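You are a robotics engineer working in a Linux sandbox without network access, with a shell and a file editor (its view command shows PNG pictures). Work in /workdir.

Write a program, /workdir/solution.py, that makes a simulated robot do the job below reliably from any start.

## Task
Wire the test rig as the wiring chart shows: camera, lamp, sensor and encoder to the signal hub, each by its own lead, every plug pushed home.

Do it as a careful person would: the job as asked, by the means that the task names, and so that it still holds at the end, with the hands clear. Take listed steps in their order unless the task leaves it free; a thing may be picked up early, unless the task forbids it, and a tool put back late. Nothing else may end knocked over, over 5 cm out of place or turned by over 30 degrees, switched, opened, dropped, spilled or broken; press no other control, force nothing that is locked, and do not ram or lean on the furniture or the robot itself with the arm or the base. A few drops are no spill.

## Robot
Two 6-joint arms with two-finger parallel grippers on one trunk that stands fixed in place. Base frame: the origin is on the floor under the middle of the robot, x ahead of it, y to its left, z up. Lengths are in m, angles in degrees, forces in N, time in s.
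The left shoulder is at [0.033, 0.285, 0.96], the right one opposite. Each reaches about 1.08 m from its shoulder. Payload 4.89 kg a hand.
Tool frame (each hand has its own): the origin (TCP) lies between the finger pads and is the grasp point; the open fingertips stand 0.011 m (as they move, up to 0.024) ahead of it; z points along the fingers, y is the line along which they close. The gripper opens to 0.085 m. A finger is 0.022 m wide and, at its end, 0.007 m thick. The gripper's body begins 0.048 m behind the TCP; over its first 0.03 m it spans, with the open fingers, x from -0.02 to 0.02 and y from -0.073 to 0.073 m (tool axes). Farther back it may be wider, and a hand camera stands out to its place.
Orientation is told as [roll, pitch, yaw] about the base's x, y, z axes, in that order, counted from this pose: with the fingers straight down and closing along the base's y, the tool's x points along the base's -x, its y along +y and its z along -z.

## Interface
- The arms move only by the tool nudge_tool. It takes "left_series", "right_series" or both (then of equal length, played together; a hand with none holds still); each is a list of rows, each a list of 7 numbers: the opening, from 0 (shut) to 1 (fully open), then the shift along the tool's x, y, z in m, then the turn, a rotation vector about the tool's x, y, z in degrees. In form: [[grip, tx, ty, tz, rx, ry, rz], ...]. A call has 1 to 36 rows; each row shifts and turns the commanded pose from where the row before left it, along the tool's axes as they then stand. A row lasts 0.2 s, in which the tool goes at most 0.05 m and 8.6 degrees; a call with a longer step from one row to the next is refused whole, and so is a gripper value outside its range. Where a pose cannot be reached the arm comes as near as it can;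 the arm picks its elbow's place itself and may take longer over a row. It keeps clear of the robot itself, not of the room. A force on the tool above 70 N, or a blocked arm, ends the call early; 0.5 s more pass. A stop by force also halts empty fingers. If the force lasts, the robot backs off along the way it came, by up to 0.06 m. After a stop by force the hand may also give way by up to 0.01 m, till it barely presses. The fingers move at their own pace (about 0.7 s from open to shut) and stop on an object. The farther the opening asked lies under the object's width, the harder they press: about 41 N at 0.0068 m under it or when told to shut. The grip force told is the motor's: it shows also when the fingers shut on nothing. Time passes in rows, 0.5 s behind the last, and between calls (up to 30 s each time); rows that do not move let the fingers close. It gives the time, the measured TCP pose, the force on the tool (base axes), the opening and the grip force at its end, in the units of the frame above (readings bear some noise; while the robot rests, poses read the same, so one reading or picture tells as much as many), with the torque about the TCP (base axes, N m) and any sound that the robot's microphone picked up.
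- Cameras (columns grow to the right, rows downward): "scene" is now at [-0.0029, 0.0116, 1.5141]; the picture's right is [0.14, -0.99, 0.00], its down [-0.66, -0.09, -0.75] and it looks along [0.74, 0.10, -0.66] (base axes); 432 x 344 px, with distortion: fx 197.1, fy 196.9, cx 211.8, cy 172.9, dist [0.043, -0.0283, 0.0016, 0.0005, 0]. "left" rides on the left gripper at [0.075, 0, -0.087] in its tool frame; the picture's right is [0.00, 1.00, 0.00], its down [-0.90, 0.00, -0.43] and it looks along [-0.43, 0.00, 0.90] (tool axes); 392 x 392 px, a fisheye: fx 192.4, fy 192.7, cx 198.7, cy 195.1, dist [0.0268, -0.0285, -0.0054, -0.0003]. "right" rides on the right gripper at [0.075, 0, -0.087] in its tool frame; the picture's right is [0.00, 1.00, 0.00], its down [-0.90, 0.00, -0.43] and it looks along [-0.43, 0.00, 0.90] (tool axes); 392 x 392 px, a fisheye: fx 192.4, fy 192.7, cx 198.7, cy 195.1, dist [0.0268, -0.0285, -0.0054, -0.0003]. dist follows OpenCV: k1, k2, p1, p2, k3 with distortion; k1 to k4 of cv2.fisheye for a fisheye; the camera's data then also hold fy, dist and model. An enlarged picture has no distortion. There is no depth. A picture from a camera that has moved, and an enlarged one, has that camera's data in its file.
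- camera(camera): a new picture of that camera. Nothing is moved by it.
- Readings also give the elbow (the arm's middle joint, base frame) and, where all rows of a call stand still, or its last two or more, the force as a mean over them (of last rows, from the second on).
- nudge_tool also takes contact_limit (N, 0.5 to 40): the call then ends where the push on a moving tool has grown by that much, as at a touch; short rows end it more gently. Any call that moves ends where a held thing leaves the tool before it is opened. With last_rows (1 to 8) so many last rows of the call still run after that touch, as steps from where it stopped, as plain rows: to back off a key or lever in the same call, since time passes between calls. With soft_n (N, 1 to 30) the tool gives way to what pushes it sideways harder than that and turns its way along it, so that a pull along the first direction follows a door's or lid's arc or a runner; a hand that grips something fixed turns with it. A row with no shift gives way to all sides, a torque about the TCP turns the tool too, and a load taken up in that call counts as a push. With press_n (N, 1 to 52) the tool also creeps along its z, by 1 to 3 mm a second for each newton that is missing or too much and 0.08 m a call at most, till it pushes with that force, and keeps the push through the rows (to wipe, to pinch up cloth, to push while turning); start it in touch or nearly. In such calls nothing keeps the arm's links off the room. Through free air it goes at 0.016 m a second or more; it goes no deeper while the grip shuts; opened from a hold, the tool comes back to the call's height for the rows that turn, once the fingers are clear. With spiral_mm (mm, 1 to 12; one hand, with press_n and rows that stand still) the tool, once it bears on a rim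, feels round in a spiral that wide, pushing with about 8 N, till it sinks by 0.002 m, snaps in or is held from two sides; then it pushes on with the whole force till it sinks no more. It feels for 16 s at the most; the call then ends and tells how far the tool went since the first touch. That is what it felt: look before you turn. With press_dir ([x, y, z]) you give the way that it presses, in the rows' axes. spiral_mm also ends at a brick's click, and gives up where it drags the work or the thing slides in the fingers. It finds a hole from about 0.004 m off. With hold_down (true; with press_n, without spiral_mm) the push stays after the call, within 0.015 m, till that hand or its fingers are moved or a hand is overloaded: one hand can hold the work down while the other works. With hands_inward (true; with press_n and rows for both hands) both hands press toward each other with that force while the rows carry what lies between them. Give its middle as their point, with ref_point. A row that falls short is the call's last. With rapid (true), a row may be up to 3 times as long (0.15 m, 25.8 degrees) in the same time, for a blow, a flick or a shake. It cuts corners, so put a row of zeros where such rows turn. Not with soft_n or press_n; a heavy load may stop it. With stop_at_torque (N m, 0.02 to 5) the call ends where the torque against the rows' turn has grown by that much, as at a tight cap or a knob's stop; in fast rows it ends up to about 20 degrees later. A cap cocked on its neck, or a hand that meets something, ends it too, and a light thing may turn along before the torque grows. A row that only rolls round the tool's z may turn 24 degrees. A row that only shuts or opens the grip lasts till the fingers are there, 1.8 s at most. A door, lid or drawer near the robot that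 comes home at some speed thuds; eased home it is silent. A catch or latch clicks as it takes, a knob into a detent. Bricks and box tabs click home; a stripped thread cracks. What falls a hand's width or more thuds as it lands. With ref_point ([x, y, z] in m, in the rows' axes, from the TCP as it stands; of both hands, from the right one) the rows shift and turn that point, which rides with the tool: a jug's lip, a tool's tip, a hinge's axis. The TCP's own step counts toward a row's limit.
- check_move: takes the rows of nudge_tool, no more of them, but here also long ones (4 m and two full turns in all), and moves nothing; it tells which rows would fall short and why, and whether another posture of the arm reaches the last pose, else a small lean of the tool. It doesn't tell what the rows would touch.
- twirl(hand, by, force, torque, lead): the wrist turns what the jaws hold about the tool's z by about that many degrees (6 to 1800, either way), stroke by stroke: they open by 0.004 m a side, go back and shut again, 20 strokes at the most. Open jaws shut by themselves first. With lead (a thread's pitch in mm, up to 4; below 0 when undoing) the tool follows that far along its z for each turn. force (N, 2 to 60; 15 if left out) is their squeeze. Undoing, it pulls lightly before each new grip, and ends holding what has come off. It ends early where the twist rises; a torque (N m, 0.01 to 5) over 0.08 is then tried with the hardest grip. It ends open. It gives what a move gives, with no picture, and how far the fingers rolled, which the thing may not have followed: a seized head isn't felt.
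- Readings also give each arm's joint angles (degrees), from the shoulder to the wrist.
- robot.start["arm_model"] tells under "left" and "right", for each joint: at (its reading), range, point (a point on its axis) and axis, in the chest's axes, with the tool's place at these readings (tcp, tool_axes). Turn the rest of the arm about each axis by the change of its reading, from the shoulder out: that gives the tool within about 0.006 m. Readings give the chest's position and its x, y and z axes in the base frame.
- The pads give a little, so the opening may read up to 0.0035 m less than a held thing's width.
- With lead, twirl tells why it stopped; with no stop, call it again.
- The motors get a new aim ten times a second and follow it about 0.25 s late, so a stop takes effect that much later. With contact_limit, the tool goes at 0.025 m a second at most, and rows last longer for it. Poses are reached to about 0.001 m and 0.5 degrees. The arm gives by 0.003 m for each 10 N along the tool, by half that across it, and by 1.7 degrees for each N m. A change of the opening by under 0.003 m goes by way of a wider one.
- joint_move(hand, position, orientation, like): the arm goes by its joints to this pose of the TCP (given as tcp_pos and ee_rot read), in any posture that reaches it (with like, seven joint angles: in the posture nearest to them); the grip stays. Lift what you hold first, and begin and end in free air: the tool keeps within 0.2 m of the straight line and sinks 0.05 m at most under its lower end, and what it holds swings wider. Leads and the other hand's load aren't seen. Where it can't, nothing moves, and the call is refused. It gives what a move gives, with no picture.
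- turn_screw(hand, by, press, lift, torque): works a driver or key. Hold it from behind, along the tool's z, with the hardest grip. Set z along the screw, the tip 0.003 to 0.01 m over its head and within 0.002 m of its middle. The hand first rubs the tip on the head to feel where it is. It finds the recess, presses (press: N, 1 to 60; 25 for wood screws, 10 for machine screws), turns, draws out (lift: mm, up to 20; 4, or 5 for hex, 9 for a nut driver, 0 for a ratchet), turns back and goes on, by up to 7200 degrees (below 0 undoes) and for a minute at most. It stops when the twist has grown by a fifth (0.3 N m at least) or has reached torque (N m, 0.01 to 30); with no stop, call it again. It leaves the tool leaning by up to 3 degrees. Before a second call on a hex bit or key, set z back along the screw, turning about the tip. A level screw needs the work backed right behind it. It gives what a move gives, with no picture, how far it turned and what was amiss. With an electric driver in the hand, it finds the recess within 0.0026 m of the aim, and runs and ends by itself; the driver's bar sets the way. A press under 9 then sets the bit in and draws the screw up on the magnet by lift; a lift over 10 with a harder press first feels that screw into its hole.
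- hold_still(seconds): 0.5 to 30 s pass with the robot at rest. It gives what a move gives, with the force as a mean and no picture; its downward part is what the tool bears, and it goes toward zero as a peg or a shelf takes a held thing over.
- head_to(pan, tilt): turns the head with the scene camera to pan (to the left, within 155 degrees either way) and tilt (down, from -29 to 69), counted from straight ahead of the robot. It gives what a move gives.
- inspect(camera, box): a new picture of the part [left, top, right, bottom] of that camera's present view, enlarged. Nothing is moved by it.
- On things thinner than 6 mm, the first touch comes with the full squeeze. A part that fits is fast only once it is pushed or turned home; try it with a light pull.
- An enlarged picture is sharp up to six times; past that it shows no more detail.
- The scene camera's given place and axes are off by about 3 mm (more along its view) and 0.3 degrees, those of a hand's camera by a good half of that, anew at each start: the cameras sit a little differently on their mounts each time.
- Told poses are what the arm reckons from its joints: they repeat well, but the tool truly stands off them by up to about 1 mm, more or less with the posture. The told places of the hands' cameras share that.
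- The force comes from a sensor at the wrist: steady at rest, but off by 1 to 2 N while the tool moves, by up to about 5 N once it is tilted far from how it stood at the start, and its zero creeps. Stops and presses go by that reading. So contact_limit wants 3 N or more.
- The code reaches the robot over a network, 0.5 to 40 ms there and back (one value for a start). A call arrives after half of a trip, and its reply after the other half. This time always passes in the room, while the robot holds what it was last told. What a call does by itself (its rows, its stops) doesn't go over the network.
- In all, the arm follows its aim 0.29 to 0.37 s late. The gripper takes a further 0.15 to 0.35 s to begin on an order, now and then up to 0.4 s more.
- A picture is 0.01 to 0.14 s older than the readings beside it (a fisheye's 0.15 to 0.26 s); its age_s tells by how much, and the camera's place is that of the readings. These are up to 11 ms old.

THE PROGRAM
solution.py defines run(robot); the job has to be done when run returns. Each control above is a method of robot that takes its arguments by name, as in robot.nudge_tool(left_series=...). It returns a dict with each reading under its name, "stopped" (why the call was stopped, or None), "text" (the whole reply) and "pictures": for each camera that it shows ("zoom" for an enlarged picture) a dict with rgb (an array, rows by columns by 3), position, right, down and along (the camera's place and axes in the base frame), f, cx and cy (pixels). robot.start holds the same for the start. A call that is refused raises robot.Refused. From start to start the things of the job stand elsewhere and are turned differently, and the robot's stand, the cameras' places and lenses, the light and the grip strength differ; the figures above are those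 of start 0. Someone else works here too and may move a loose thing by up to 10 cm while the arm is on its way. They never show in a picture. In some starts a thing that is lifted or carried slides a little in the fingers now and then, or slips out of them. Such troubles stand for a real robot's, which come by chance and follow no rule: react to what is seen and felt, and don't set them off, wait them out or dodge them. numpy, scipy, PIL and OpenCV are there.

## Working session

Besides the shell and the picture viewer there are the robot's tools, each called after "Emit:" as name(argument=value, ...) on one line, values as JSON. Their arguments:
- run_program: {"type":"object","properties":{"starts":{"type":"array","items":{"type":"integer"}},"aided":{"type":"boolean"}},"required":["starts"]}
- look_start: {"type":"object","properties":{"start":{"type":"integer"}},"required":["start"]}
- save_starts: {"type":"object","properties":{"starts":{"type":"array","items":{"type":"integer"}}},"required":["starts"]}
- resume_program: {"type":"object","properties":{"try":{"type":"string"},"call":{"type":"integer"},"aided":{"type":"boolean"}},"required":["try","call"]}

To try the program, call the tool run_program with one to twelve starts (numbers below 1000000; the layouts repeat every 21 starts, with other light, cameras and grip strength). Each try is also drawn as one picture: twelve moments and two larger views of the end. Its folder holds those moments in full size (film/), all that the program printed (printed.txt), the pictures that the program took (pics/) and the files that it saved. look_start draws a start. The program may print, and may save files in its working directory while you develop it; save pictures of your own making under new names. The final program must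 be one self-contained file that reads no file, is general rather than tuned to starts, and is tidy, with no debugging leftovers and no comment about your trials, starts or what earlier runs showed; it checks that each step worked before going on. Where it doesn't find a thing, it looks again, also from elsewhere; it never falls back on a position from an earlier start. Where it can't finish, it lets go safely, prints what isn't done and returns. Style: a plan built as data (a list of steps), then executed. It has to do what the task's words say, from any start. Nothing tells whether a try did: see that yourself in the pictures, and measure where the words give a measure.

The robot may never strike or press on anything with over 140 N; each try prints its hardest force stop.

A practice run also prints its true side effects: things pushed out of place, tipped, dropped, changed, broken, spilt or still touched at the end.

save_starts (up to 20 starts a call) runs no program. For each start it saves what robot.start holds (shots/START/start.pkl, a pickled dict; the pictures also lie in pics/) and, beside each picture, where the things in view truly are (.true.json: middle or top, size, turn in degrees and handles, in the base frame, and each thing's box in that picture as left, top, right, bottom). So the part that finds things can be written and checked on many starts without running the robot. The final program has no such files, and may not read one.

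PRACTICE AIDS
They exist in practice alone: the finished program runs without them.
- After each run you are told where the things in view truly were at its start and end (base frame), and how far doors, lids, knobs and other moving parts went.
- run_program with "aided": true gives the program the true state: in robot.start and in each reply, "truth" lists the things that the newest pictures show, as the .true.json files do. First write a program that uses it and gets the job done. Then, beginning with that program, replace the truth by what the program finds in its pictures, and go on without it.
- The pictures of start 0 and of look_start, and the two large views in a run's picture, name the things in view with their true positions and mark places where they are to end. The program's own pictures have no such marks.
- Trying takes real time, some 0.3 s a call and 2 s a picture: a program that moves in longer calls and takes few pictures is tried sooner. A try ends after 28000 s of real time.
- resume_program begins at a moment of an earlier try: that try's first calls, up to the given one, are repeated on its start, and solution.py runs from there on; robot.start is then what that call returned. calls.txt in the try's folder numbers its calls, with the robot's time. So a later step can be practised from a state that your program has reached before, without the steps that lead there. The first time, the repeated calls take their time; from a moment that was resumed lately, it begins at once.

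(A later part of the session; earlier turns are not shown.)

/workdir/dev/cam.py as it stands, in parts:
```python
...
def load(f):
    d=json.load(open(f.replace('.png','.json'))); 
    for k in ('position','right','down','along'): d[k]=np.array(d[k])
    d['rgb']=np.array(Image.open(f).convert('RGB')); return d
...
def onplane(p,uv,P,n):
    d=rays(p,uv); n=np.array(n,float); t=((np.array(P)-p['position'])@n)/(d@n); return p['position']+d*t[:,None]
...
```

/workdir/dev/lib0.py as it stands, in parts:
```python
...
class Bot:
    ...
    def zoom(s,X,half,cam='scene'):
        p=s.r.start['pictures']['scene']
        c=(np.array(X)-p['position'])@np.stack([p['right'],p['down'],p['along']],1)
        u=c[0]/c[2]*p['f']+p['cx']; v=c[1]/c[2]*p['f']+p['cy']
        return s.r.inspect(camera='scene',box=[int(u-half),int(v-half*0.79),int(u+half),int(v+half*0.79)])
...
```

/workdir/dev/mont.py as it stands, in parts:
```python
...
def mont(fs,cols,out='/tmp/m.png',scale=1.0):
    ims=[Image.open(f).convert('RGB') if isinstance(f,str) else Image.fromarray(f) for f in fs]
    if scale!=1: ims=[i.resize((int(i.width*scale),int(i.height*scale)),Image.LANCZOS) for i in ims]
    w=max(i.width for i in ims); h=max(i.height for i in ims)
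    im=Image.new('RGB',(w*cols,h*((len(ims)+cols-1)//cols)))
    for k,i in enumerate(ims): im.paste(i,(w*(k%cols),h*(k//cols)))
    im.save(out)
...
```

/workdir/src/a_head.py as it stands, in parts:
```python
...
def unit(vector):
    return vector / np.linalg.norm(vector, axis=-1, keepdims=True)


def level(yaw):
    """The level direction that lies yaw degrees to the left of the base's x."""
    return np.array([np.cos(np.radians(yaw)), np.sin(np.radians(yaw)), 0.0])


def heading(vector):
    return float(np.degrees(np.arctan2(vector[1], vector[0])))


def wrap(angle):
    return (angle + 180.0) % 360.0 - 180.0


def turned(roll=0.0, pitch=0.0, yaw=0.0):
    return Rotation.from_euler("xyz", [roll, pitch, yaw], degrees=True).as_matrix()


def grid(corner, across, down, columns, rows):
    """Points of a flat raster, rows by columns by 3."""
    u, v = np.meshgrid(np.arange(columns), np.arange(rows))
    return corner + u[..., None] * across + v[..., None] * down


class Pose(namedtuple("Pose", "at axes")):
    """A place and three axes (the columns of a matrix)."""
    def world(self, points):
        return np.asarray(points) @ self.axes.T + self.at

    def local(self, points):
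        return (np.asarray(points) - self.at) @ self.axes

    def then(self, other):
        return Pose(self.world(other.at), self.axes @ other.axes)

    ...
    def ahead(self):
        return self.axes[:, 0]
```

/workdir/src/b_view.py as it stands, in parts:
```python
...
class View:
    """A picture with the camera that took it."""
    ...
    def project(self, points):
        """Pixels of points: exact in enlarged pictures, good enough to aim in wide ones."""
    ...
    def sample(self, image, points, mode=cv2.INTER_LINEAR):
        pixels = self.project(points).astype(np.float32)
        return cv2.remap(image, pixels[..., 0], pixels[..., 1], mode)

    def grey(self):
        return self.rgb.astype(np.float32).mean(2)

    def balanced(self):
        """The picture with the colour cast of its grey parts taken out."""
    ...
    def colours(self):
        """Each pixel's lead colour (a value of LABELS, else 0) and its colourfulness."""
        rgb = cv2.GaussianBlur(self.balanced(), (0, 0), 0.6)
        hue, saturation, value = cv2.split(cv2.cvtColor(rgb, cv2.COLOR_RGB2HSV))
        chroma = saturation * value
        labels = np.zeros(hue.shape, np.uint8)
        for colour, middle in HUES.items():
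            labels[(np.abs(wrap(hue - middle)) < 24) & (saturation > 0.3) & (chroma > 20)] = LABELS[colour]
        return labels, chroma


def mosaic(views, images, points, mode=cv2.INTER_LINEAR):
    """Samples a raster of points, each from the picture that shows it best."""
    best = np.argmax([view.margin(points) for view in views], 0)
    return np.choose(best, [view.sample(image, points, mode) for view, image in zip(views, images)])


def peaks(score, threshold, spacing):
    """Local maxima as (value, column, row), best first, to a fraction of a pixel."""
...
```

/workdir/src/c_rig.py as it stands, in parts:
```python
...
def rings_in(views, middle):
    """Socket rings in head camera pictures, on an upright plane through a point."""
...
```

View /tmp/m.png

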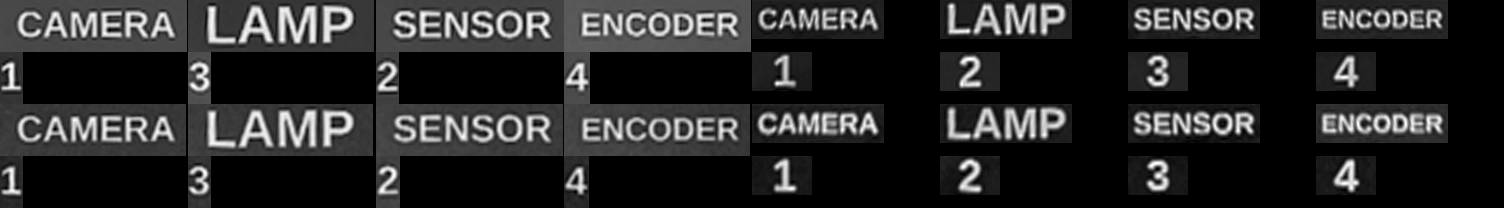

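```bash
cd /workdir && cat > src/d_plug.py <<'EOF'
# ---------------------------------------------------------------- plugs and leads

def plug_distance(points):
    """Signed distance from points in a plug's frame to its body and sleeve."""
    beyond = np.abs(points) - (PLUG_HALF - PLUG_EDGE_RADIUS)
    body = np.linalg.norm(np.maximum(beyond, 0), axis=-1) + np.minimum(beyond.max(-1), 0) - PLUG_EDGE_RADIUS
    x = points[..., 0]
    side = np.hypot(points[..., 1], points[..., 2]) - np.interp(x, [SLEEVE_END, -PLUG_HALF[0]], SLEEVE_RADII)
    return np.minimum(body, np.maximum(side, np.maximum(SLEEVE_END - x, x)))


def sight_distance(view, rays, plug):
    """How far each line of sight passes outside a plug (below 0: through it)."""
    origin, rays = plug.local(view.pose.at), rays @ plug.axes
    depths = -(rays @ origin)[:, None] + np.arange(-0.029, 0.0205, 0.001)
    return plug_distance(origin + depths[..., None] * rays[:, None]).min(1)


def outline(view, mask, chroma):
    """Points on the rim of a mask, each moved to where the colour falls off most steeply."""
    rims = cv2.findContours(mask, cv2.RETR_LIST, cv2.CHAIN_APPROX_NONE)[0]
    rims = [rim[:, 0] for rim in rims if len(rim) > 12]
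    if not rims:
        return np.zeros((0, 2))
    points = np.concatenate(rims)
    smooth = cv2.GaussianBlur(mask.astype(np.float32), (0, 0), 1.5)
    outward = -np.stack(np.gradient(smooth)[::-1], -1)[points[:, 1], points[:, 0]]
    outward = unit(outward + 1e-9)
    steps = np.arange(-4, 4.1, 0.5)
    probes = (points[:, None] + steps[:, None] * outward[:, None]).astype(np.float32)
    fall = np.maximum(-np.diff(cv2.remap(chroma, probes[..., 0], probes[..., 1], cv2.INTER_LINEAR)), 0)
    fall = np.maximum(fall - 0.5 * fall.max(1, keepdims=True), 0) + 1e-9
    points = points + outward * (fall @ (steps[1:] - 0.25) / fall.sum(1))[:, None]
    return points[np.minimum(points, view.size - 1 - points).min(1) > 3]


Fit = namedtuple("Fit", "pose filled covered matched")


def fit_plug(view, colour, guesses, slack):
    """Fits a plug's shape to its outline in a picture, beginning from each of the guesses.

    slack tells how far the plug may differ from a guess: three shifts in m and three turns
    in degrees, in its own frame. The result tells which share of the shape shows the colour,
    which share shows another lead, and how many m of outline agree with it.
    """
    labels, chroma = view.colours()
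    rim = view.rays(outline(view, (labels == LABELS[colour]).astype(np.uint8), chroma))
    pixel = np.linalg.norm(guesses[0].at - view.pose.at) / view.focal[0]
    noise = max(0.5 * pixel, 0.00012)
    slack = np.array(slack, float)

    def varied(guess, change):
        change = change * slack
        return guess.then(Pose(change[:3], turned(*change[3:])))

    def misfit(change, guess, rays, width):
        off = sight_distance(view, rays, varied(guess, change))
        return np.concatenate([off / np.hypot(1, off / width) / noise * np.sqrt(25 / len(rays)), change])

    fits = []
    for guess in guesses:
        change = np.zeros(6)
        for width in (0.003, 0.001, 0.0):
            width += 1.5 * noise
            rays = rim[np.abs(sight_distance(view, rim, varied(guess, change))) < 3 * width]
            if len(rays) >= 20:
                change = least_squares(misfit, change, args=(guess, rays[::len(rays) // 110 + 1], width),
                                       diff_step=None, x_scale=1.0, max_nfev=12, ftol=1e-3).x
        pose = varied(guess, change)
        top = grid(np.array([-0.012, -0.005, 0.0075]), np.array([0.001, 0, 0]), np.array([0, 0.001, 0]), 25, 11)
        shown = view.sample(labels, pose.world(top), cv2.INTER_NEAREST)
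        filled = (shown == LABELS[colour]).mean()
        matched = pixel * (np.abs(sight_distance(view, rim, pose)) < 2.5 * noise).sum()
        fits.append(Fit(pose, filled, (shown > 0).mean() - filled, matched))
    return max(fits, key=lambda fit: fit.matched * (fit.filled + fit.covered))


def plug_stencil(yaw, shear, pixel, half):
    """Weights that match a lying plug in a map; shear is how far the map shifts a point per m of height."""
    axes = turned(yaw=yaw)

    def shape(xs, radii, height):
        corners = np.array([[x, side * r, level_ * r * height] for x, r in zip(xs, radii)
                            for side in (-1, 1) for level_ in (-1, 1)]) @ axes.T
        flat = (corners[:, :2] + corners[:, 2:] * shear) / pixel + half
        mask = np.zeros((2 * half + 1,) * 2, np.uint8)
        cv2.fillConvexPoly(mask, cv2.convexHull(np.round(flat * 16).astype(np.int32)), 1, shift=4)
        return mask > 0

    body = shape((-0.0143, 0.0143), (0.0068, 0.0068), 0.9)
    sleeve = shape((SLEEVE_END, -0.015), SLEEVE_RADII, 0.4) & ~body
    cable = shape((-0.045, SLEEVE_END), (0.005, 0.003), 1.0)
    around = shape((-0.021, 0.027), (0.0105, 0.0105), 1.0) & ~(body | sleeve | cable)
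    return ((body + 2.0 * sleeve) / (body.sum() + 2.0 * sleeve.sum()) - 0.8 * around / around.sum()).astype(np.float32)


class Bench:
    """A map of the leads on the bench, in the rig's frame: columns along x, rows along y."""

    PIXEL = 0.001
    CORNER = np.array([-0.32, -0.47, PLUG_HALF[2]])

    def __init__(self, views, frame):
        self.views = views
        self.frame = frame
        self.labels = [view.colours()[0] for view in views]
        self.raster = grid(self.CORNER, np.array([self.PIXEL, 0, 0]), np.array([0, self.PIXEL, 0]), 360, 940)
        self.map = self.seen_at(self.raster)

    def seen_at(self, points):
        """The lead colours that show at a raster of points."""
        return mosaic(self.views, self.labels, self.frame.world(points), cv2.INTER_NEAREST)

    def plugs(self, colour):
        """The poses of plugs of a colour, as if they lay on the bench; the clearest first."""
        own = (self.map == LABELS[colour]).astype(np.float32)
        evidence = np.pad(own + 0.5 * ((self.map > 0) - own), 60)
        eye = self.frame.local(self.views[0].pose.at)
        found = []
        for _, column, row in peaks(cv2.GaussianBlur(own, (0, 0), 5), 0.5, 9)[:8]:
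            column, row = int(round(column)), int(round(row))
            spot = self.raster[row, column]
            shear = (spot - eye)[:2] / (eye - spot)[2]
            window = evidence[row + 8:row + 113, column + 8:column + 113]
            options = []
            for yaw in range(-180, 180, 8):
                score = cv2.matchTemplate(window, plug_stencil(yaw, shear, self.PIXEL, 38), cv2.TM_CCORR)
                _, value, _, (u, v) = cv2.minMaxLoc(score)
                options.append((value, yaw, u - 14, v - 14))
            value, yaw, u, v = max(options)
            found.append((value, Pose(spot + self.PIXEL * np.array([u, v, 0]), turned(yaw=yaw))))
        plugs = []
        for value, plug in sorted(found, key=lambda item: -item[0]):
            if value > 0.55 and all(np.linalg.norm(plug.at - other.at) > 0.014 for other in plugs):
                plugs.append(plug)
        return plugs


EOF
cat > dev/t_plug.py <<'EOF'
import sys,glob,time,json; sys.path.insert(0,'/workdir/dev')
from cam import load; from mont import mont
exec(''.join(open(f).read() for f in sorted(glob.glob('/workdir/src/[a-d]_*.py'))))
np.set_printoptions(precision=1,suppress=True,linewidth=160)
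ims=[]
PAL=np.array([[90,90,90],[255,0,0],[255,255,0],[0,200,0],[60,90,255]],np.uint8)
for D in sorted(glob.glob('runs/007_*/pics/')):
    s=int(D[14:-6])
    tr=[t for t in json.load(open(f'shots/{s}/pics/000_scene.true.json'))['things'] if 'plug' in t['name']]
    vs=[View(load(D+n+'_zoom.png')) for n in ('004','005')]
    rig=Rig(vs[0],rings_in(vs,np.array([0.85,0,0.77])))
    t=time.time()
    b=Bench(vs,rig.frame); im=PAL[b.map].copy(); errs=[]; cnt=[]
    hv=View(load(D+'008_zoom.png')); herr=[]
    for c in HUES:
        ps=[p for p in b.plugs(c) if p.at[0]<0]; cnt.append(len(ps))
        for p in ps:
            q=((p.at-b.CORNER)*1000)[:2]; cv2.arrowedLine(im,tuple(q.astype(int)),tuple((q+30*p.ahead[:2]).astype(int)),(255,255,255),1)
            w=rig.frame.then(p)
            T=min([x for x in tr if c in x['name']],key=lambda x:np.linalg.norm(w.at-x['centre']))
            tc=np.array(T['centre'])+0.001*level(T['yaw']-90)+[0,0,0.0005]
            errs.append([*(1000*(w.at-tc)[:2]),wrap(heading(w.ahead)-T['yaw']+90)])
    t1=time.time()-t
    errs=np.array(errs); m=np.median(errs,0)
    print(s,cnt,'median',m,'maxdev',np.abs(errs-m).max(0),round(t1,2))
    ims.append(np.ascontiguousarray(im.transpose(1,0,2)[::-1,::-1]))
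mont(ims[:6],2,scale=0.8)
EOF
python3 dev/t_plug.py
```

```text
1 [2, 2, 2, 4] median [-1.7 -3.7 -2.9] maxdev [146.1 236.3 169. ] 1.16
10 [2, 2, 2, 2] median [ 8.7 -1.  -3.1] maxdev [1.1 0.9 6. ] 0.97
12 [2, 2, 2, 2] median [ 4.   2.9 -1. ] maxdev [1.1 0.8 5. ] 0.83
13 [2, 2, 2, 3] median [1.9 0.2 1.2] maxdev [204.8 296.4  63. ] 1.02
14 [2, 2, 2, 2] median [ 1.2 -5.1 -1.2] maxdev [1.1 0.8 2. ] 0.8
17 [2, 2, 2, 7] median [ 0.6  5.2 -0.2] maxdev [138.2 382.1 177. ] 1.1
19 [2, 2, 2, 4] median [2.9 0.3 2.1] maxdev [120.5  37.8 155. ] 0.92
2 [2, 2, 2, 4] median [ 4.1 -4.8 -2.6] maxdev [135.  372.7 114. ] 1.0
3 [2, 2, 2, 3] median [-3.9 -4.2 -1.6] maxdev [126.3 212.9 114. ] 1.04
6 [2, 2, 2, 2] median [-0.  -2.8  0.9] maxdev [0.7 1.2 5. ] 0.84
8 [2, 2, 2, 2] median [-4.2  4.8  0.2] maxdev [0.7 2.2 2. ] 0.91
9 [2, 2, 2, 2] median [-0.3 -1.5  1. ] maxdev [2.6 1.1 5. ] 0.89
```

View /tmp/m.png

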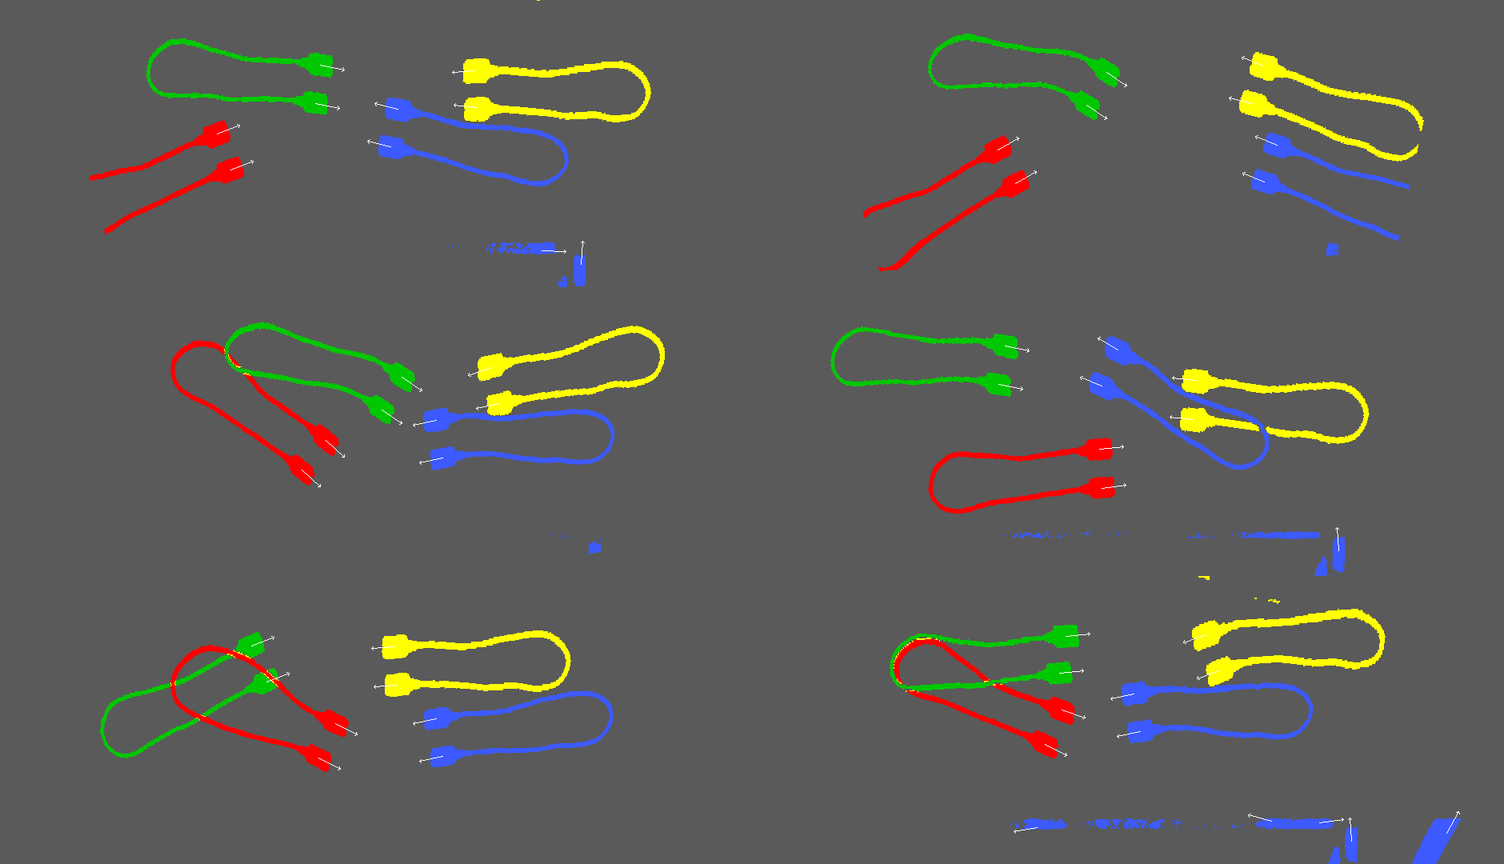

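```bash
cd /workdir && python3 - <<'EOF'
s=open('src/b_view.py').read()
old=s[s.index("        labels = np.zeros(hue.shape"):s.index("        return labels, chroma")]
new='''        coloured = (saturation > 0.3) & (chroma > np.maximum(20, 0.4 * cv2.dilate(chroma, np.ones((5, 5), np.uint8))))
        labels = np.zeros(hue.shape, np.uint8)
        for colour, middle in HUES.items():
            labels[coloured & (np.abs(wrap(hue - middle)) < 24)] = LABELS[colour]
'''
open('src/b_view.py','w').write(s.replace(old,new))
EOF
cat > /tmp/a.py <<'EOF'
import sys,glob,time,json; sys.path.insert(0,'/workdir/dev')
from cam import load; from mont import mont
exec(''.join(open(f).read() for f in sorted(glob.glob('/workdir/src/[a-d]_*.py'))))
np.set_printoptions(precision=1,suppress=True,linewidth=200)
for D in sorted(glob.glob('runs/007_*/pics/'))[:12:3]:
    vs=[View(load(D+n+'_zoom.png')) for n in ('004','005')]
    rig=Rig(vs[0],rings_in(vs,np.array([0.85,0,0.77])))
    g=mosaic(vs,[v.grey() for v in vs],rig.frame.world(grid(np.array([-0.30,-0.2,0]),np.array([0.004,0,0]),np.array([0,0.004,0]),25,100)))
    print(np.median(g,0).astype(int))
    l,c=vs[1].colours(); b=vs[1].balanced(); sat=c/b.max(2)
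    print('  ',[(k,np.percentile(c[l==n],[20,50,90]),np.percentile(sat[l==n]*100,[20,50,90])) for k,n in LABELS.items() if (l==n).sum()>50 and k=='blue'])
def draw(v,poses):
    im=cv2.resize(v.rgb,None,fx=2,fy=2,interpolation=cv2.INTER_CUBIC)
    u,w=np.meshgrid(np.arange(im.shape[1]),np.arange(im.shape[0]))
    for p in poses:
        c=v.project(p.at); R=int(0.032*v.focal[0]/np.linalg.norm(p.at-v.pose.at))*2
        sel=(abs(u-2*c[0])<R)&(abs(w-2*c[1])<R)
        px=np.stack([u[sel],w[sel]],1)/2-0.25; r=v.rays(px)
        d=np.concatenate([sight_distance(v,r[i:i+5000],p) for i in range(0,len(r),5000)])
        m=np.zeros(u.shape,np.uint8); m[sel]=d<0
        cv2.drawContours(im,cv2.findContours(m,cv2.RETR_LIST,cv2.CHAIN_APPROX_NONE)[0],-1,(255,0,255),1)
    return im
ims=[]
fs=sorted(glob.glob('runs/008_start0/pics/*zoom.png'))
for f,(at,yaw) in zip(fs,[([0.750,0.094,0.7475],-92),([0.750,0.094,0.787],-92),([0.764,0.039,0.770],0),([0.792,0.039,0.766],0),([0.809,0.0397,0.770],0),([0.809,0.0397,0.770],0)]):
    v=View(load(f)); t=time.time()
    fit=fit_plug(v,'green',[Pose(np.array(at),turned(yaw=yaw))],[.005,.005,.005,5,8,5])
    print(1000*(fit.pose.at-at),Rotation.from_matrix(fit.pose.axes).as_euler('xyz',degrees=True),round(fit.filled,2),round(fit.covered,2),round(fit.matched,3),round(time.time()-t,2))
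    ims.append(draw(v,[fit.pose])[40:560,200:560])
mont(ims,6,scale=0.8)
EOF
python3 /tmp/a.py
```

```text
[ 60  59  58  55  50  26   5  38  37  37  36  41  87  87  87  87  96 132 123 123 123 123 123 123 124]
   [('blue', array([21.5, 61.7, 99.2]), array([37.2, 55.2, 71.4]))]
[ 68  68  67  65  62  56  45   7  42  41  41  82  96  96  96  97 137 132 132 130 129 130 131 132 132]
   [('blue', array([ 21.8,  53. , 101.7]), array([34.4, 44.6, 68.7]))]
[ 69  69  67  66  61  54   6   8  43  43  42  50  99 100 100 101 127 139 136 137 138 138 138 138 138]
   [('blue', array([ 21.3,  24.4, 109. ]), array([35. , 37.4, 70.4]))]
[  0   0   0   0   0   0  51  58  55  52  48  12  82  81  80  82  96 115 110 110 110 110 111 110 111]
   [('blue', array([47.9, 71. , 98.6]), array([46.4, 58.1, 73. ]))]
[ -0.2 -11.6  -6.7] [ -0.7 -13.  -92.4] 1.0 0.0 0.056 0.2
[-0.8 -8.2 -3.8] [ -0.   -3.8 -92.4] 0.99 0.0 0.065 0.19
[11.3 -0.1 -5.8] [ 0.3 -7.2 -0.7] 0.61 0.0 0.052 0.12
[11.  -0.4 -5.7] [ -0.8 -10.7  -1. ] 0.69 0.0 0.043 0.19
[11.5 -0.4 -5.8] [-1.9 -4.1 -0.1] 0.63 0.0 0.05 0.16
[ 2.4  0.2 -1. ] [-1.6 -1.2 -0.1] 1.0 0.0 0.069 0.14/tmp/a.py:10: RuntimeWarning: divide by zero encountered in divide
  l,c=vs[1].colours(); b=vs[1].balanced(); sat=c/b.max(2)
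```

View /tmp/m.png

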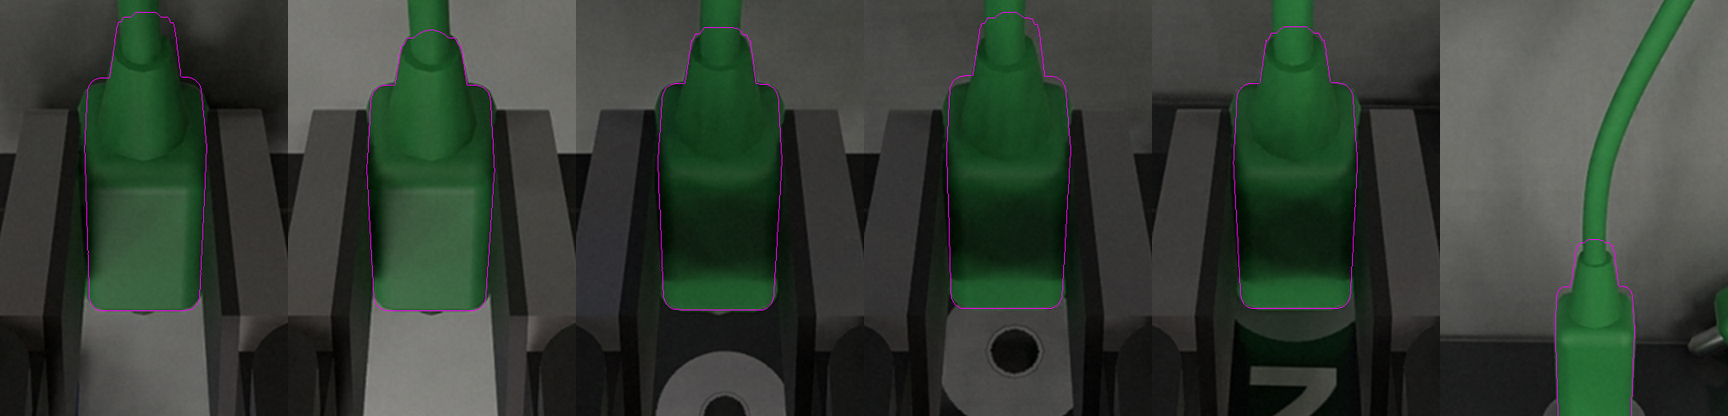

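```bash
cd /workdir && cat > dev/viz.py <<'EOF'
def draw(v,poses,k=2):
    im=cv2.resize(v.rgb,None,fx=k,fy=k,interpolation=cv2.INTER_CUBIC)
    u,w=np.meshgrid(np.arange(im.shape[1]),np.arange(im.shape[0]))
    for p in poses:
        c=v.project(p.at); R=int(0.032*v.focal[0]/np.linalg.norm(p.at-v.pose.at))*k
        sel=(abs(u-k*c[0])<R)&(abs(w-k*c[1])<R)
        if not sel.any(): continue
        px=(np.stack([u[sel],w[sel]],1)+0.5)/k-0.5; r=v.rays(px)
        d=np.concatenate([sight_distance(v,r[i:i+5000],p) for i in range(0,len(r),5000)])
        m=np.zeros(u.shape,np.uint8); m[sel]=d<0
        cv2.drawContours(im,cv2.findContours(m,cv2.RETR_LIST,cv2.CHAIN_APPROX_NONE)[0],-1,(255,0,255),1)
    return im
EOF
cat > /tmp/a.py <<'EOF'
import sys,glob,time,json; sys.path.insert(0,'/workdir/dev')
from cam import load; from mont import mont
exec(''.join(open(f).read() for f in sorted(glob.glob('/workdir/src/[a-d]_*.py'))))
exec(open('dev/viz.py').read())
np.set_printoptions(precision=2,suppress=True,linewidth=200)
def sight_distance(view, rays, plug):
    origin, rays = plug.local(view.pose.at), rays @ plug.axes
    depths = -(rays @ origin)[:, None] + np.arange(-0.029, 0.0205, 0.0003)
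    return plug_distance(origin + depths[..., None] * rays[:, None]).min(1)
fs=['runs/004_start0/pics/%03d_zoom.png'%i for i in (9,12,15)]+[sorted(glob.glob('runs/005_start0/pics/*zoom.png'))[0]]
vs=[View(load(f)) for f in fs]; base=[v.pose for v in vs]
P0=[Pose(np.array([0.750,0.094,0.7475]),turned(yaw=-92)),Pose(np.array([0.798,0.092,0.7475]),turned(yaw=-92))]
pairs=[(0,0),(0,1),(1,1),(2,1),(3,0)]
rims=[]
for v in vs:
    l,c=v.colours(); rims.append(v.rays(outline(v,(l==LABELS['green']).astype(np.uint8),c)))
def setup(x):
    global PLUG_HALF,PLUG_EDGE_RADIUS,SLEEVE_END,SLEEVE_RADII
    PLUG_HALF=np.array([15+x[0],7.5+x[1],7.5+x[2]])*1e-3; PLUG_EDGE_RADIUS=(2+x[3])*1e-3; SLEEVE_END=(-26+x[4])*1e-3; SLEEVE_RADII=((3.5+x[5])*1e-3,(5+x[6])*1e-3)
    for v,b in zip(vs,base): v.pose=b.then(Pose(x[7:10]*1e-3,np.eye(3)))
    return [p.then(Pose(np.array([x[10+3*i],x[11+3*i],0])*1e-3,turned(yaw=x[12+3*i]))) for i,p in enumerate(P0)]
x=np.zeros(16)
for w in (2,1,0.5,0.25):
    P=setup(x); sel=[]
    for a,b in pairs:
        r=rims[a]; r=r[np.abs(sight_distance(vs[a],r,P[b]))<w*2e-3]; sel.append(r[::2])
    def f(x):
        P=setup(x)
        return np.concatenate([sight_distance(vs[a],r,P[b])*1000 for (a,b),r in zip(pairs,sel)]+[0.02*x])
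    s=least_squares(f,x,loss='cauchy',f_scale=w/2,diff_step=None); x=s.x; print(w,x,np.median(abs(s.fun)))
P=setup(x)
mont([draw(vs[2],P,3)[300:650,100:800],draw(vs[3],P[:1],3)[50:750,400:780].transpose(1,0,2)],2)
EOF
python3 /tmp/a.py
```

```text
2 [-0.23 -0.16 -0.11  0.81 -8.71 -2.12 -0.06 -0.33 -1.06  0.49  0.38  0.31  0.48  0.41  0.54  0.27] 0.11916952677137925
1 [ -0.15  -0.13  -0.1    0.87 -11.07  -2.28  -0.16  -0.46  -1.12   0.15   0.43   0.18   0.48   0.58   0.44   0.14] 0.11224249778380531
0.5 [ -0.04  -0.11  -0.04   1.   -11.75  -2.38  -0.15  -0.61  -1.22  -0.1    0.28   0.04   0.38   0.79   0.31   0.2 ] 0.10010772075561156
0.25 [  0.18  -0.07   0.     1.13 -11.58  -2.36  -0.08  -0.87  -1.38  -0.72   0.12  -0.23   0.26   1.09   0.04   0.29] 0.06288229674496605
```

View /tmp/m.png

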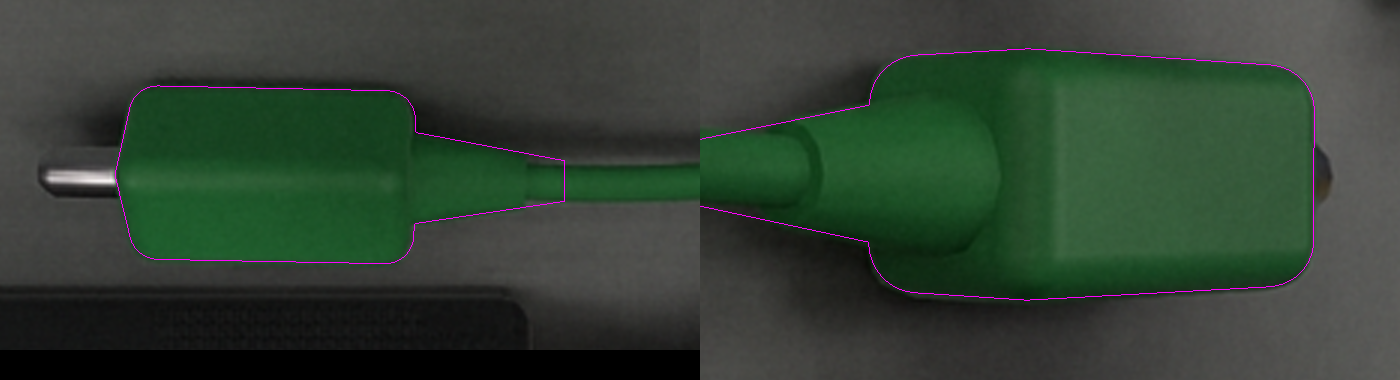

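```bash
cd /workdir && cat > /tmp/a.py <<'EOF'
import sys; sys.path.insert(0,'/workdir/dev')
from cam import *
np.set_printoptions(precision=3,suppress=True)
D='runs/004_start0/pics/'
z={i:load(D+'%03d_zoom.png'%i) for i in (3,4,5)}
O=np.array([0.8225,0.0085,0.7418])
for n,k,uv,top in (('cam',4,(543-432,148),(541-432,80)),('lamp',4,(637-432,152),(637-432,80)),('sens',5,(1130-864,180),(1169-864,119)),('enc',5,(1238-864,184),(1243-864,126)),('hubback',5,(1056-864,148),(1056-864,148))):
    b=onplane(z[k],uv,O+[0,0,0.06],[0,0,1])[0]; print(n,b-O,onplane(z[k],top,b,[1,0,0])[0]-O)
b=onplane(z[3],(86,313),O,[0,0,1])[0]; print('foot',b-O,[onplane(z[3],t,b+[0.008,0,0],[1,0,0])[0]-O for t in ((46,81),(392,102),(49,232),(362,256))])
p=load('runs/004_start0/pics/000_scene.png')
print('side table',onplane(p,[(120,192),(165,120)],[0,0,0.9],[0,0,1])-O)
print('bench',onplane(p,[(137,204),(333,224)],[0,0,0.74],[0,0,1])-O)
EOF
python3 /tmp/a.py
```

```text
cam [0.056 0.263 0.06 ] [0.056 0.259 0.141]
lamp [0.063 0.171 0.06 ] [0.063 0.169 0.145]
sens [ 0.068 -0.171  0.06 ] [ 0.068 -0.193  0.133]
enc [ 0.076 -0.271  0.06 ] [ 0.076 -0.26   0.126]
hubback [ 0.107 -0.103  0.06 ] [ 0.107 -0.103  0.06 ]
foot [ 0.198  0.124 -0.   ] [array([0.206, 0.168, 0.275]), array([ 0.206, -0.167,  0.276]), array([0.206, 0.167, 0.1  ]), array([ 0.206, -0.169,  0.1  ])]
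side table [[-0.311  0.465  0.158]
 [ 0.351  0.484  0.158]]
bench [[-0.242  0.462 -0.002]
 [-0.229 -0.469 -0.002]]
```

```bash
cd /workdir; ls; ls src dev runs; cat src/a_head.py src/b_view.py
```

```text
dev
pics
runs
shots
solution.py
src
start0
dev:
cam.py
lib0.py
mont.py
t_plug.py
t_rig.py
viz.py

runs:
002_start1
003_start0
004_start0
005_start0
006_start0
007_start1
007_start10
007_start12
007_start13
007_start14
007_start17
007_start19
007_start2
007_start3
007_start6
007_start8
007_start9
008_start0

src:
a_head.py
b_view.py
c_rig.py
d_plug.py
"""Wires a test rig as its chart shows.

The head camera finds the sockets, reads the chart and maps the leads. Each lead is then
connected by short plans (lists of steps) that are made from the newest map: a plug that
can be gripped goes to a free socket of its lead; one that is covered, cramped or out of
reach is first moved to a clear spot. The hand cameras guide every grip and every push.
"""
from collections import namedtuple

import cv2
import numpy as np
from scipy.optimize import least_squares, linear_sum_assignment
from scipy.spatial.transform import Rotation

HANDS = {"left": 1, "right": -1}
HUES = {"red": 0, "yellow": 48, "green": 135, "blue": 220}
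LABELS = {colour: number for number, colour in enumerate(HUES, 1)}
UP = np.array([0.0, 0.0, 1.0])

# Sizes of the parts, in m. A plug's frame lies in the middle of its body, x toward the pin.
PLUG_HALF = np.array([0.015, 0.0075, 0.0075])
PLUG_EDGE_RADIUS = 0.002
SLEEVE_END = -0.027
SLEEVE_RADII = (0.0035, 0.005)
PIN_LENGTH = 0.010
RING_RADIUS = 0.011
HOLE_RADIUS = 0.00325
PORT_PITCH = 0.050
SOCKET_HEIGHT = 0.030


class Setback(Exception):
    """A step did not work; the scene has to be looked at again."""


def unit(vector):
    return vector / np.linalg.norm(vector, axis=-1, keepdims=True)


def level(yaw):
    """The level direction that lies yaw degrees to the left of the base's x."""
    return np.array([np.cos(np.radians(yaw)), np.sin(np.radians(yaw)), 0.0])


def heading(vector):
    return float(np.degrees(np.arctan2(vector[1], vector[0])))


def wrap(angle):
    return (angle + 180.0) % 360.0 - 180.0


def turned(roll=0.0, pitch=0.0, yaw=0.0):
    return Rotation.from_euler("xyz", [roll, pitch, yaw], degrees=True).as_matrix()


def grid(corner, across, down, columns, rows):
    """Points of a flat raster, rows by columns by 3."""
    u, v = np.meshgrid(np.arange(columns), np.arange(rows))
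    return corner + u[..., None] * across + v[..., None] * down


class Pose(namedtuple("Pose", "at axes")):
    """A place and three axes (the columns of a matrix)."""

    def world(self, points):
        return np.asarray(points) @ self.axes.T + self.at

    def local(self, points):
        return (np.asarray(points) - self.at) @ self.axes

    def then(self, other):
        return Pose(self.world(other.at), self.axes @ other.axes)

    def inverse(self):
        return Pose(-self.at @ self.axes, self.axes.T)

    def shifted(self, by):
        return Pose(self.at + by, self.axes)

    @property
    def ahead(self):
        return self.axes[:, 0]


# ---------------------------------------------------------------- pictures

class View:
    """A picture with the camera that took it."""

    def __init__(self, picture):
        self.rgb = np.asarray(picture["rgb"])
        self.pose = Pose(np.array(picture["position"], float),
                         np.stack([picture[key] for key in ("right", "down", "along")], 1))
        self.focal = np.array([picture["f"], picture.get("fy", picture["f"])])
        self.centre = np.array([picture["cx"], picture["cy"]])
        self.fisheye = picture.get("model") == "fisheye"
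        self.size = np.array(self.rgb.shape[1::-1])

    def project(self, points):
        """Pixels of points: exact in enlarged pictures, good enough to aim in wide ones."""
        local = self.pose.local(points)
        if self.fisheye:
            off_axis = np.maximum(np.linalg.norm(local[..., :2], axis=-1, keepdims=True), 1e-9)
            flat = local[..., :2] * np.arctan2(off_axis, local[..., 2:]) / off_axis
        else:
            flat = local[..., :2] / np.maximum(local[..., 2:], 1e-6)
        return flat * self.focal + self.centre

    def rays(self, pixels):
        flat = (np.asarray(pixels) - self.centre) / self.focal
        return unit(np.concatenate([flat, np.ones_like(flat[..., :1])], -1) @ self.pose.axes.T)

    def onto(self, points, plane_point, normal):
        """Slides points along their lines of sight onto a plane."""
        sight = np.asarray(points) - self.pose.at
        return self.pose.at + sight * ((plane_point - self.pose.at) @ normal / (sight @ normal))[..., None]

    def margin(self, points):
        """How many pixels inside the picture each point lies."""
        pixels = self.project(points)
        return np.minimum(pixels, self.size - 1 - pixels).min(-1)

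    def sample(self, image, points, mode=cv2.INTER_LINEAR):
        pixels = self.project(points).astype(np.float32)
        return cv2.remap(image, pixels[..., 0], pixels[..., 1], mode)

    def grey(self):
        return self.rgb.astype(np.float32).mean(2)

    def balanced(self):
        """The picture with the colour cast of its grey parts taken out."""
        rgb = self.rgb.astype(np.float32)
        high, low = rgb.max(2), rgb.min(2)
        greys = rgb[(high - low < 0.3 * high) & (high > 50)]
        if len(greys) > 500:
            cast = np.median(greys / greys.mean(1, keepdims=True), 0)
            rgb = rgb / cast.astype(np.float32)
        return rgb

    def colours(self):
        """Each pixel's lead colour (a value of LABELS, else 0) and its colourfulness."""
        rgb = cv2.GaussianBlur(self.balanced(), (0, 0), 0.6)
        hue, saturation, value = cv2.split(cv2.cvtColor(rgb, cv2.COLOR_RGB2HSV))
        chroma = saturation * value
        coloured = (saturation > 0.3) & (chroma > np.maximum(20, 0.4 * cv2.dilate(chroma, np.ones((5, 5), np.uint8))))
        labels = np.zeros(hue.shape, np.uint8)
        for colour, middle in HUES.items():
            labels[coloured & (np.abs(wrap(hue - middle)) < 24)] = LABELS[colour]
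        return labels, chroma


def mosaic(views, images, points, mode=cv2.INTER_LINEAR):
    """Samples a raster of points, each from the picture that shows it best."""
    best = np.argmax([view.margin(points) for view in views], 0)
    return np.choose(best, [view.sample(image, points, mode) for view, image in zip(views, images)])


def peaks(score, threshold, spacing):
    """Local maxima as (value, column, row), best first, to a fraction of a pixel."""
    size = 2 * int(spacing) + 1
    tops = (score > threshold) & (score >= cv2.dilate(score, np.ones((size, size), np.uint8)))
    found = []
    for row, column in np.argwhere(tops[1:-1, 1:-1]) + 1:
        lines = score[row, column - 1:column + 2], score[row - 1:row + 2, column]
        shift = [0.5 * (a - c) / min(a - 2 * b + c, -1e-9) for a, b, c in lines]
        found.append((float(score[row, column]), column + shift[0], row + shift[1]))
    return sorted(found, reverse=True)


def ring_match(image, pixel, radius):
    """How well each spot of a head-on picture matches a socket's ring, out to a radius."""
    half = int(round(radius / pixel))
    distance = pixel * np.hypot(*np.mgrid[-half:half + 1, -half:half + 1])
    ring = np.clip(np.minimum(distance - HOLE_RADIUS, RING_RADIUS - distance) / pixel + 0.5, 0, 1)
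    ring = cv2.GaussianBlur(ring.astype(np.float32), (0, 0), 0.7)
    return np.pad(cv2.matchTemplate(image, ring, cv2.TM_CCOEFF_NORMED), half)


def spot_socket(view, socket, reach, radius=0.013):
    """Where the ring near an expected socket shows on that socket's face, or None."""
    pixel = 0.0004
    half = int((reach + radius) / pixel) + 2
    across, down = -pixel * socket.axes[:, 1], -pixel * UP
    corner = socket.at - half * (across + down)
    image = view.sample(view.grey(), grid(corner, across, down, 2 * half + 1, 2 * half + 1))
    found = peaks(ring_match(image, pixel, radius), 0.75, 10)
    return corner + found[0][1] * across + found[0][2] * down if found else None
```

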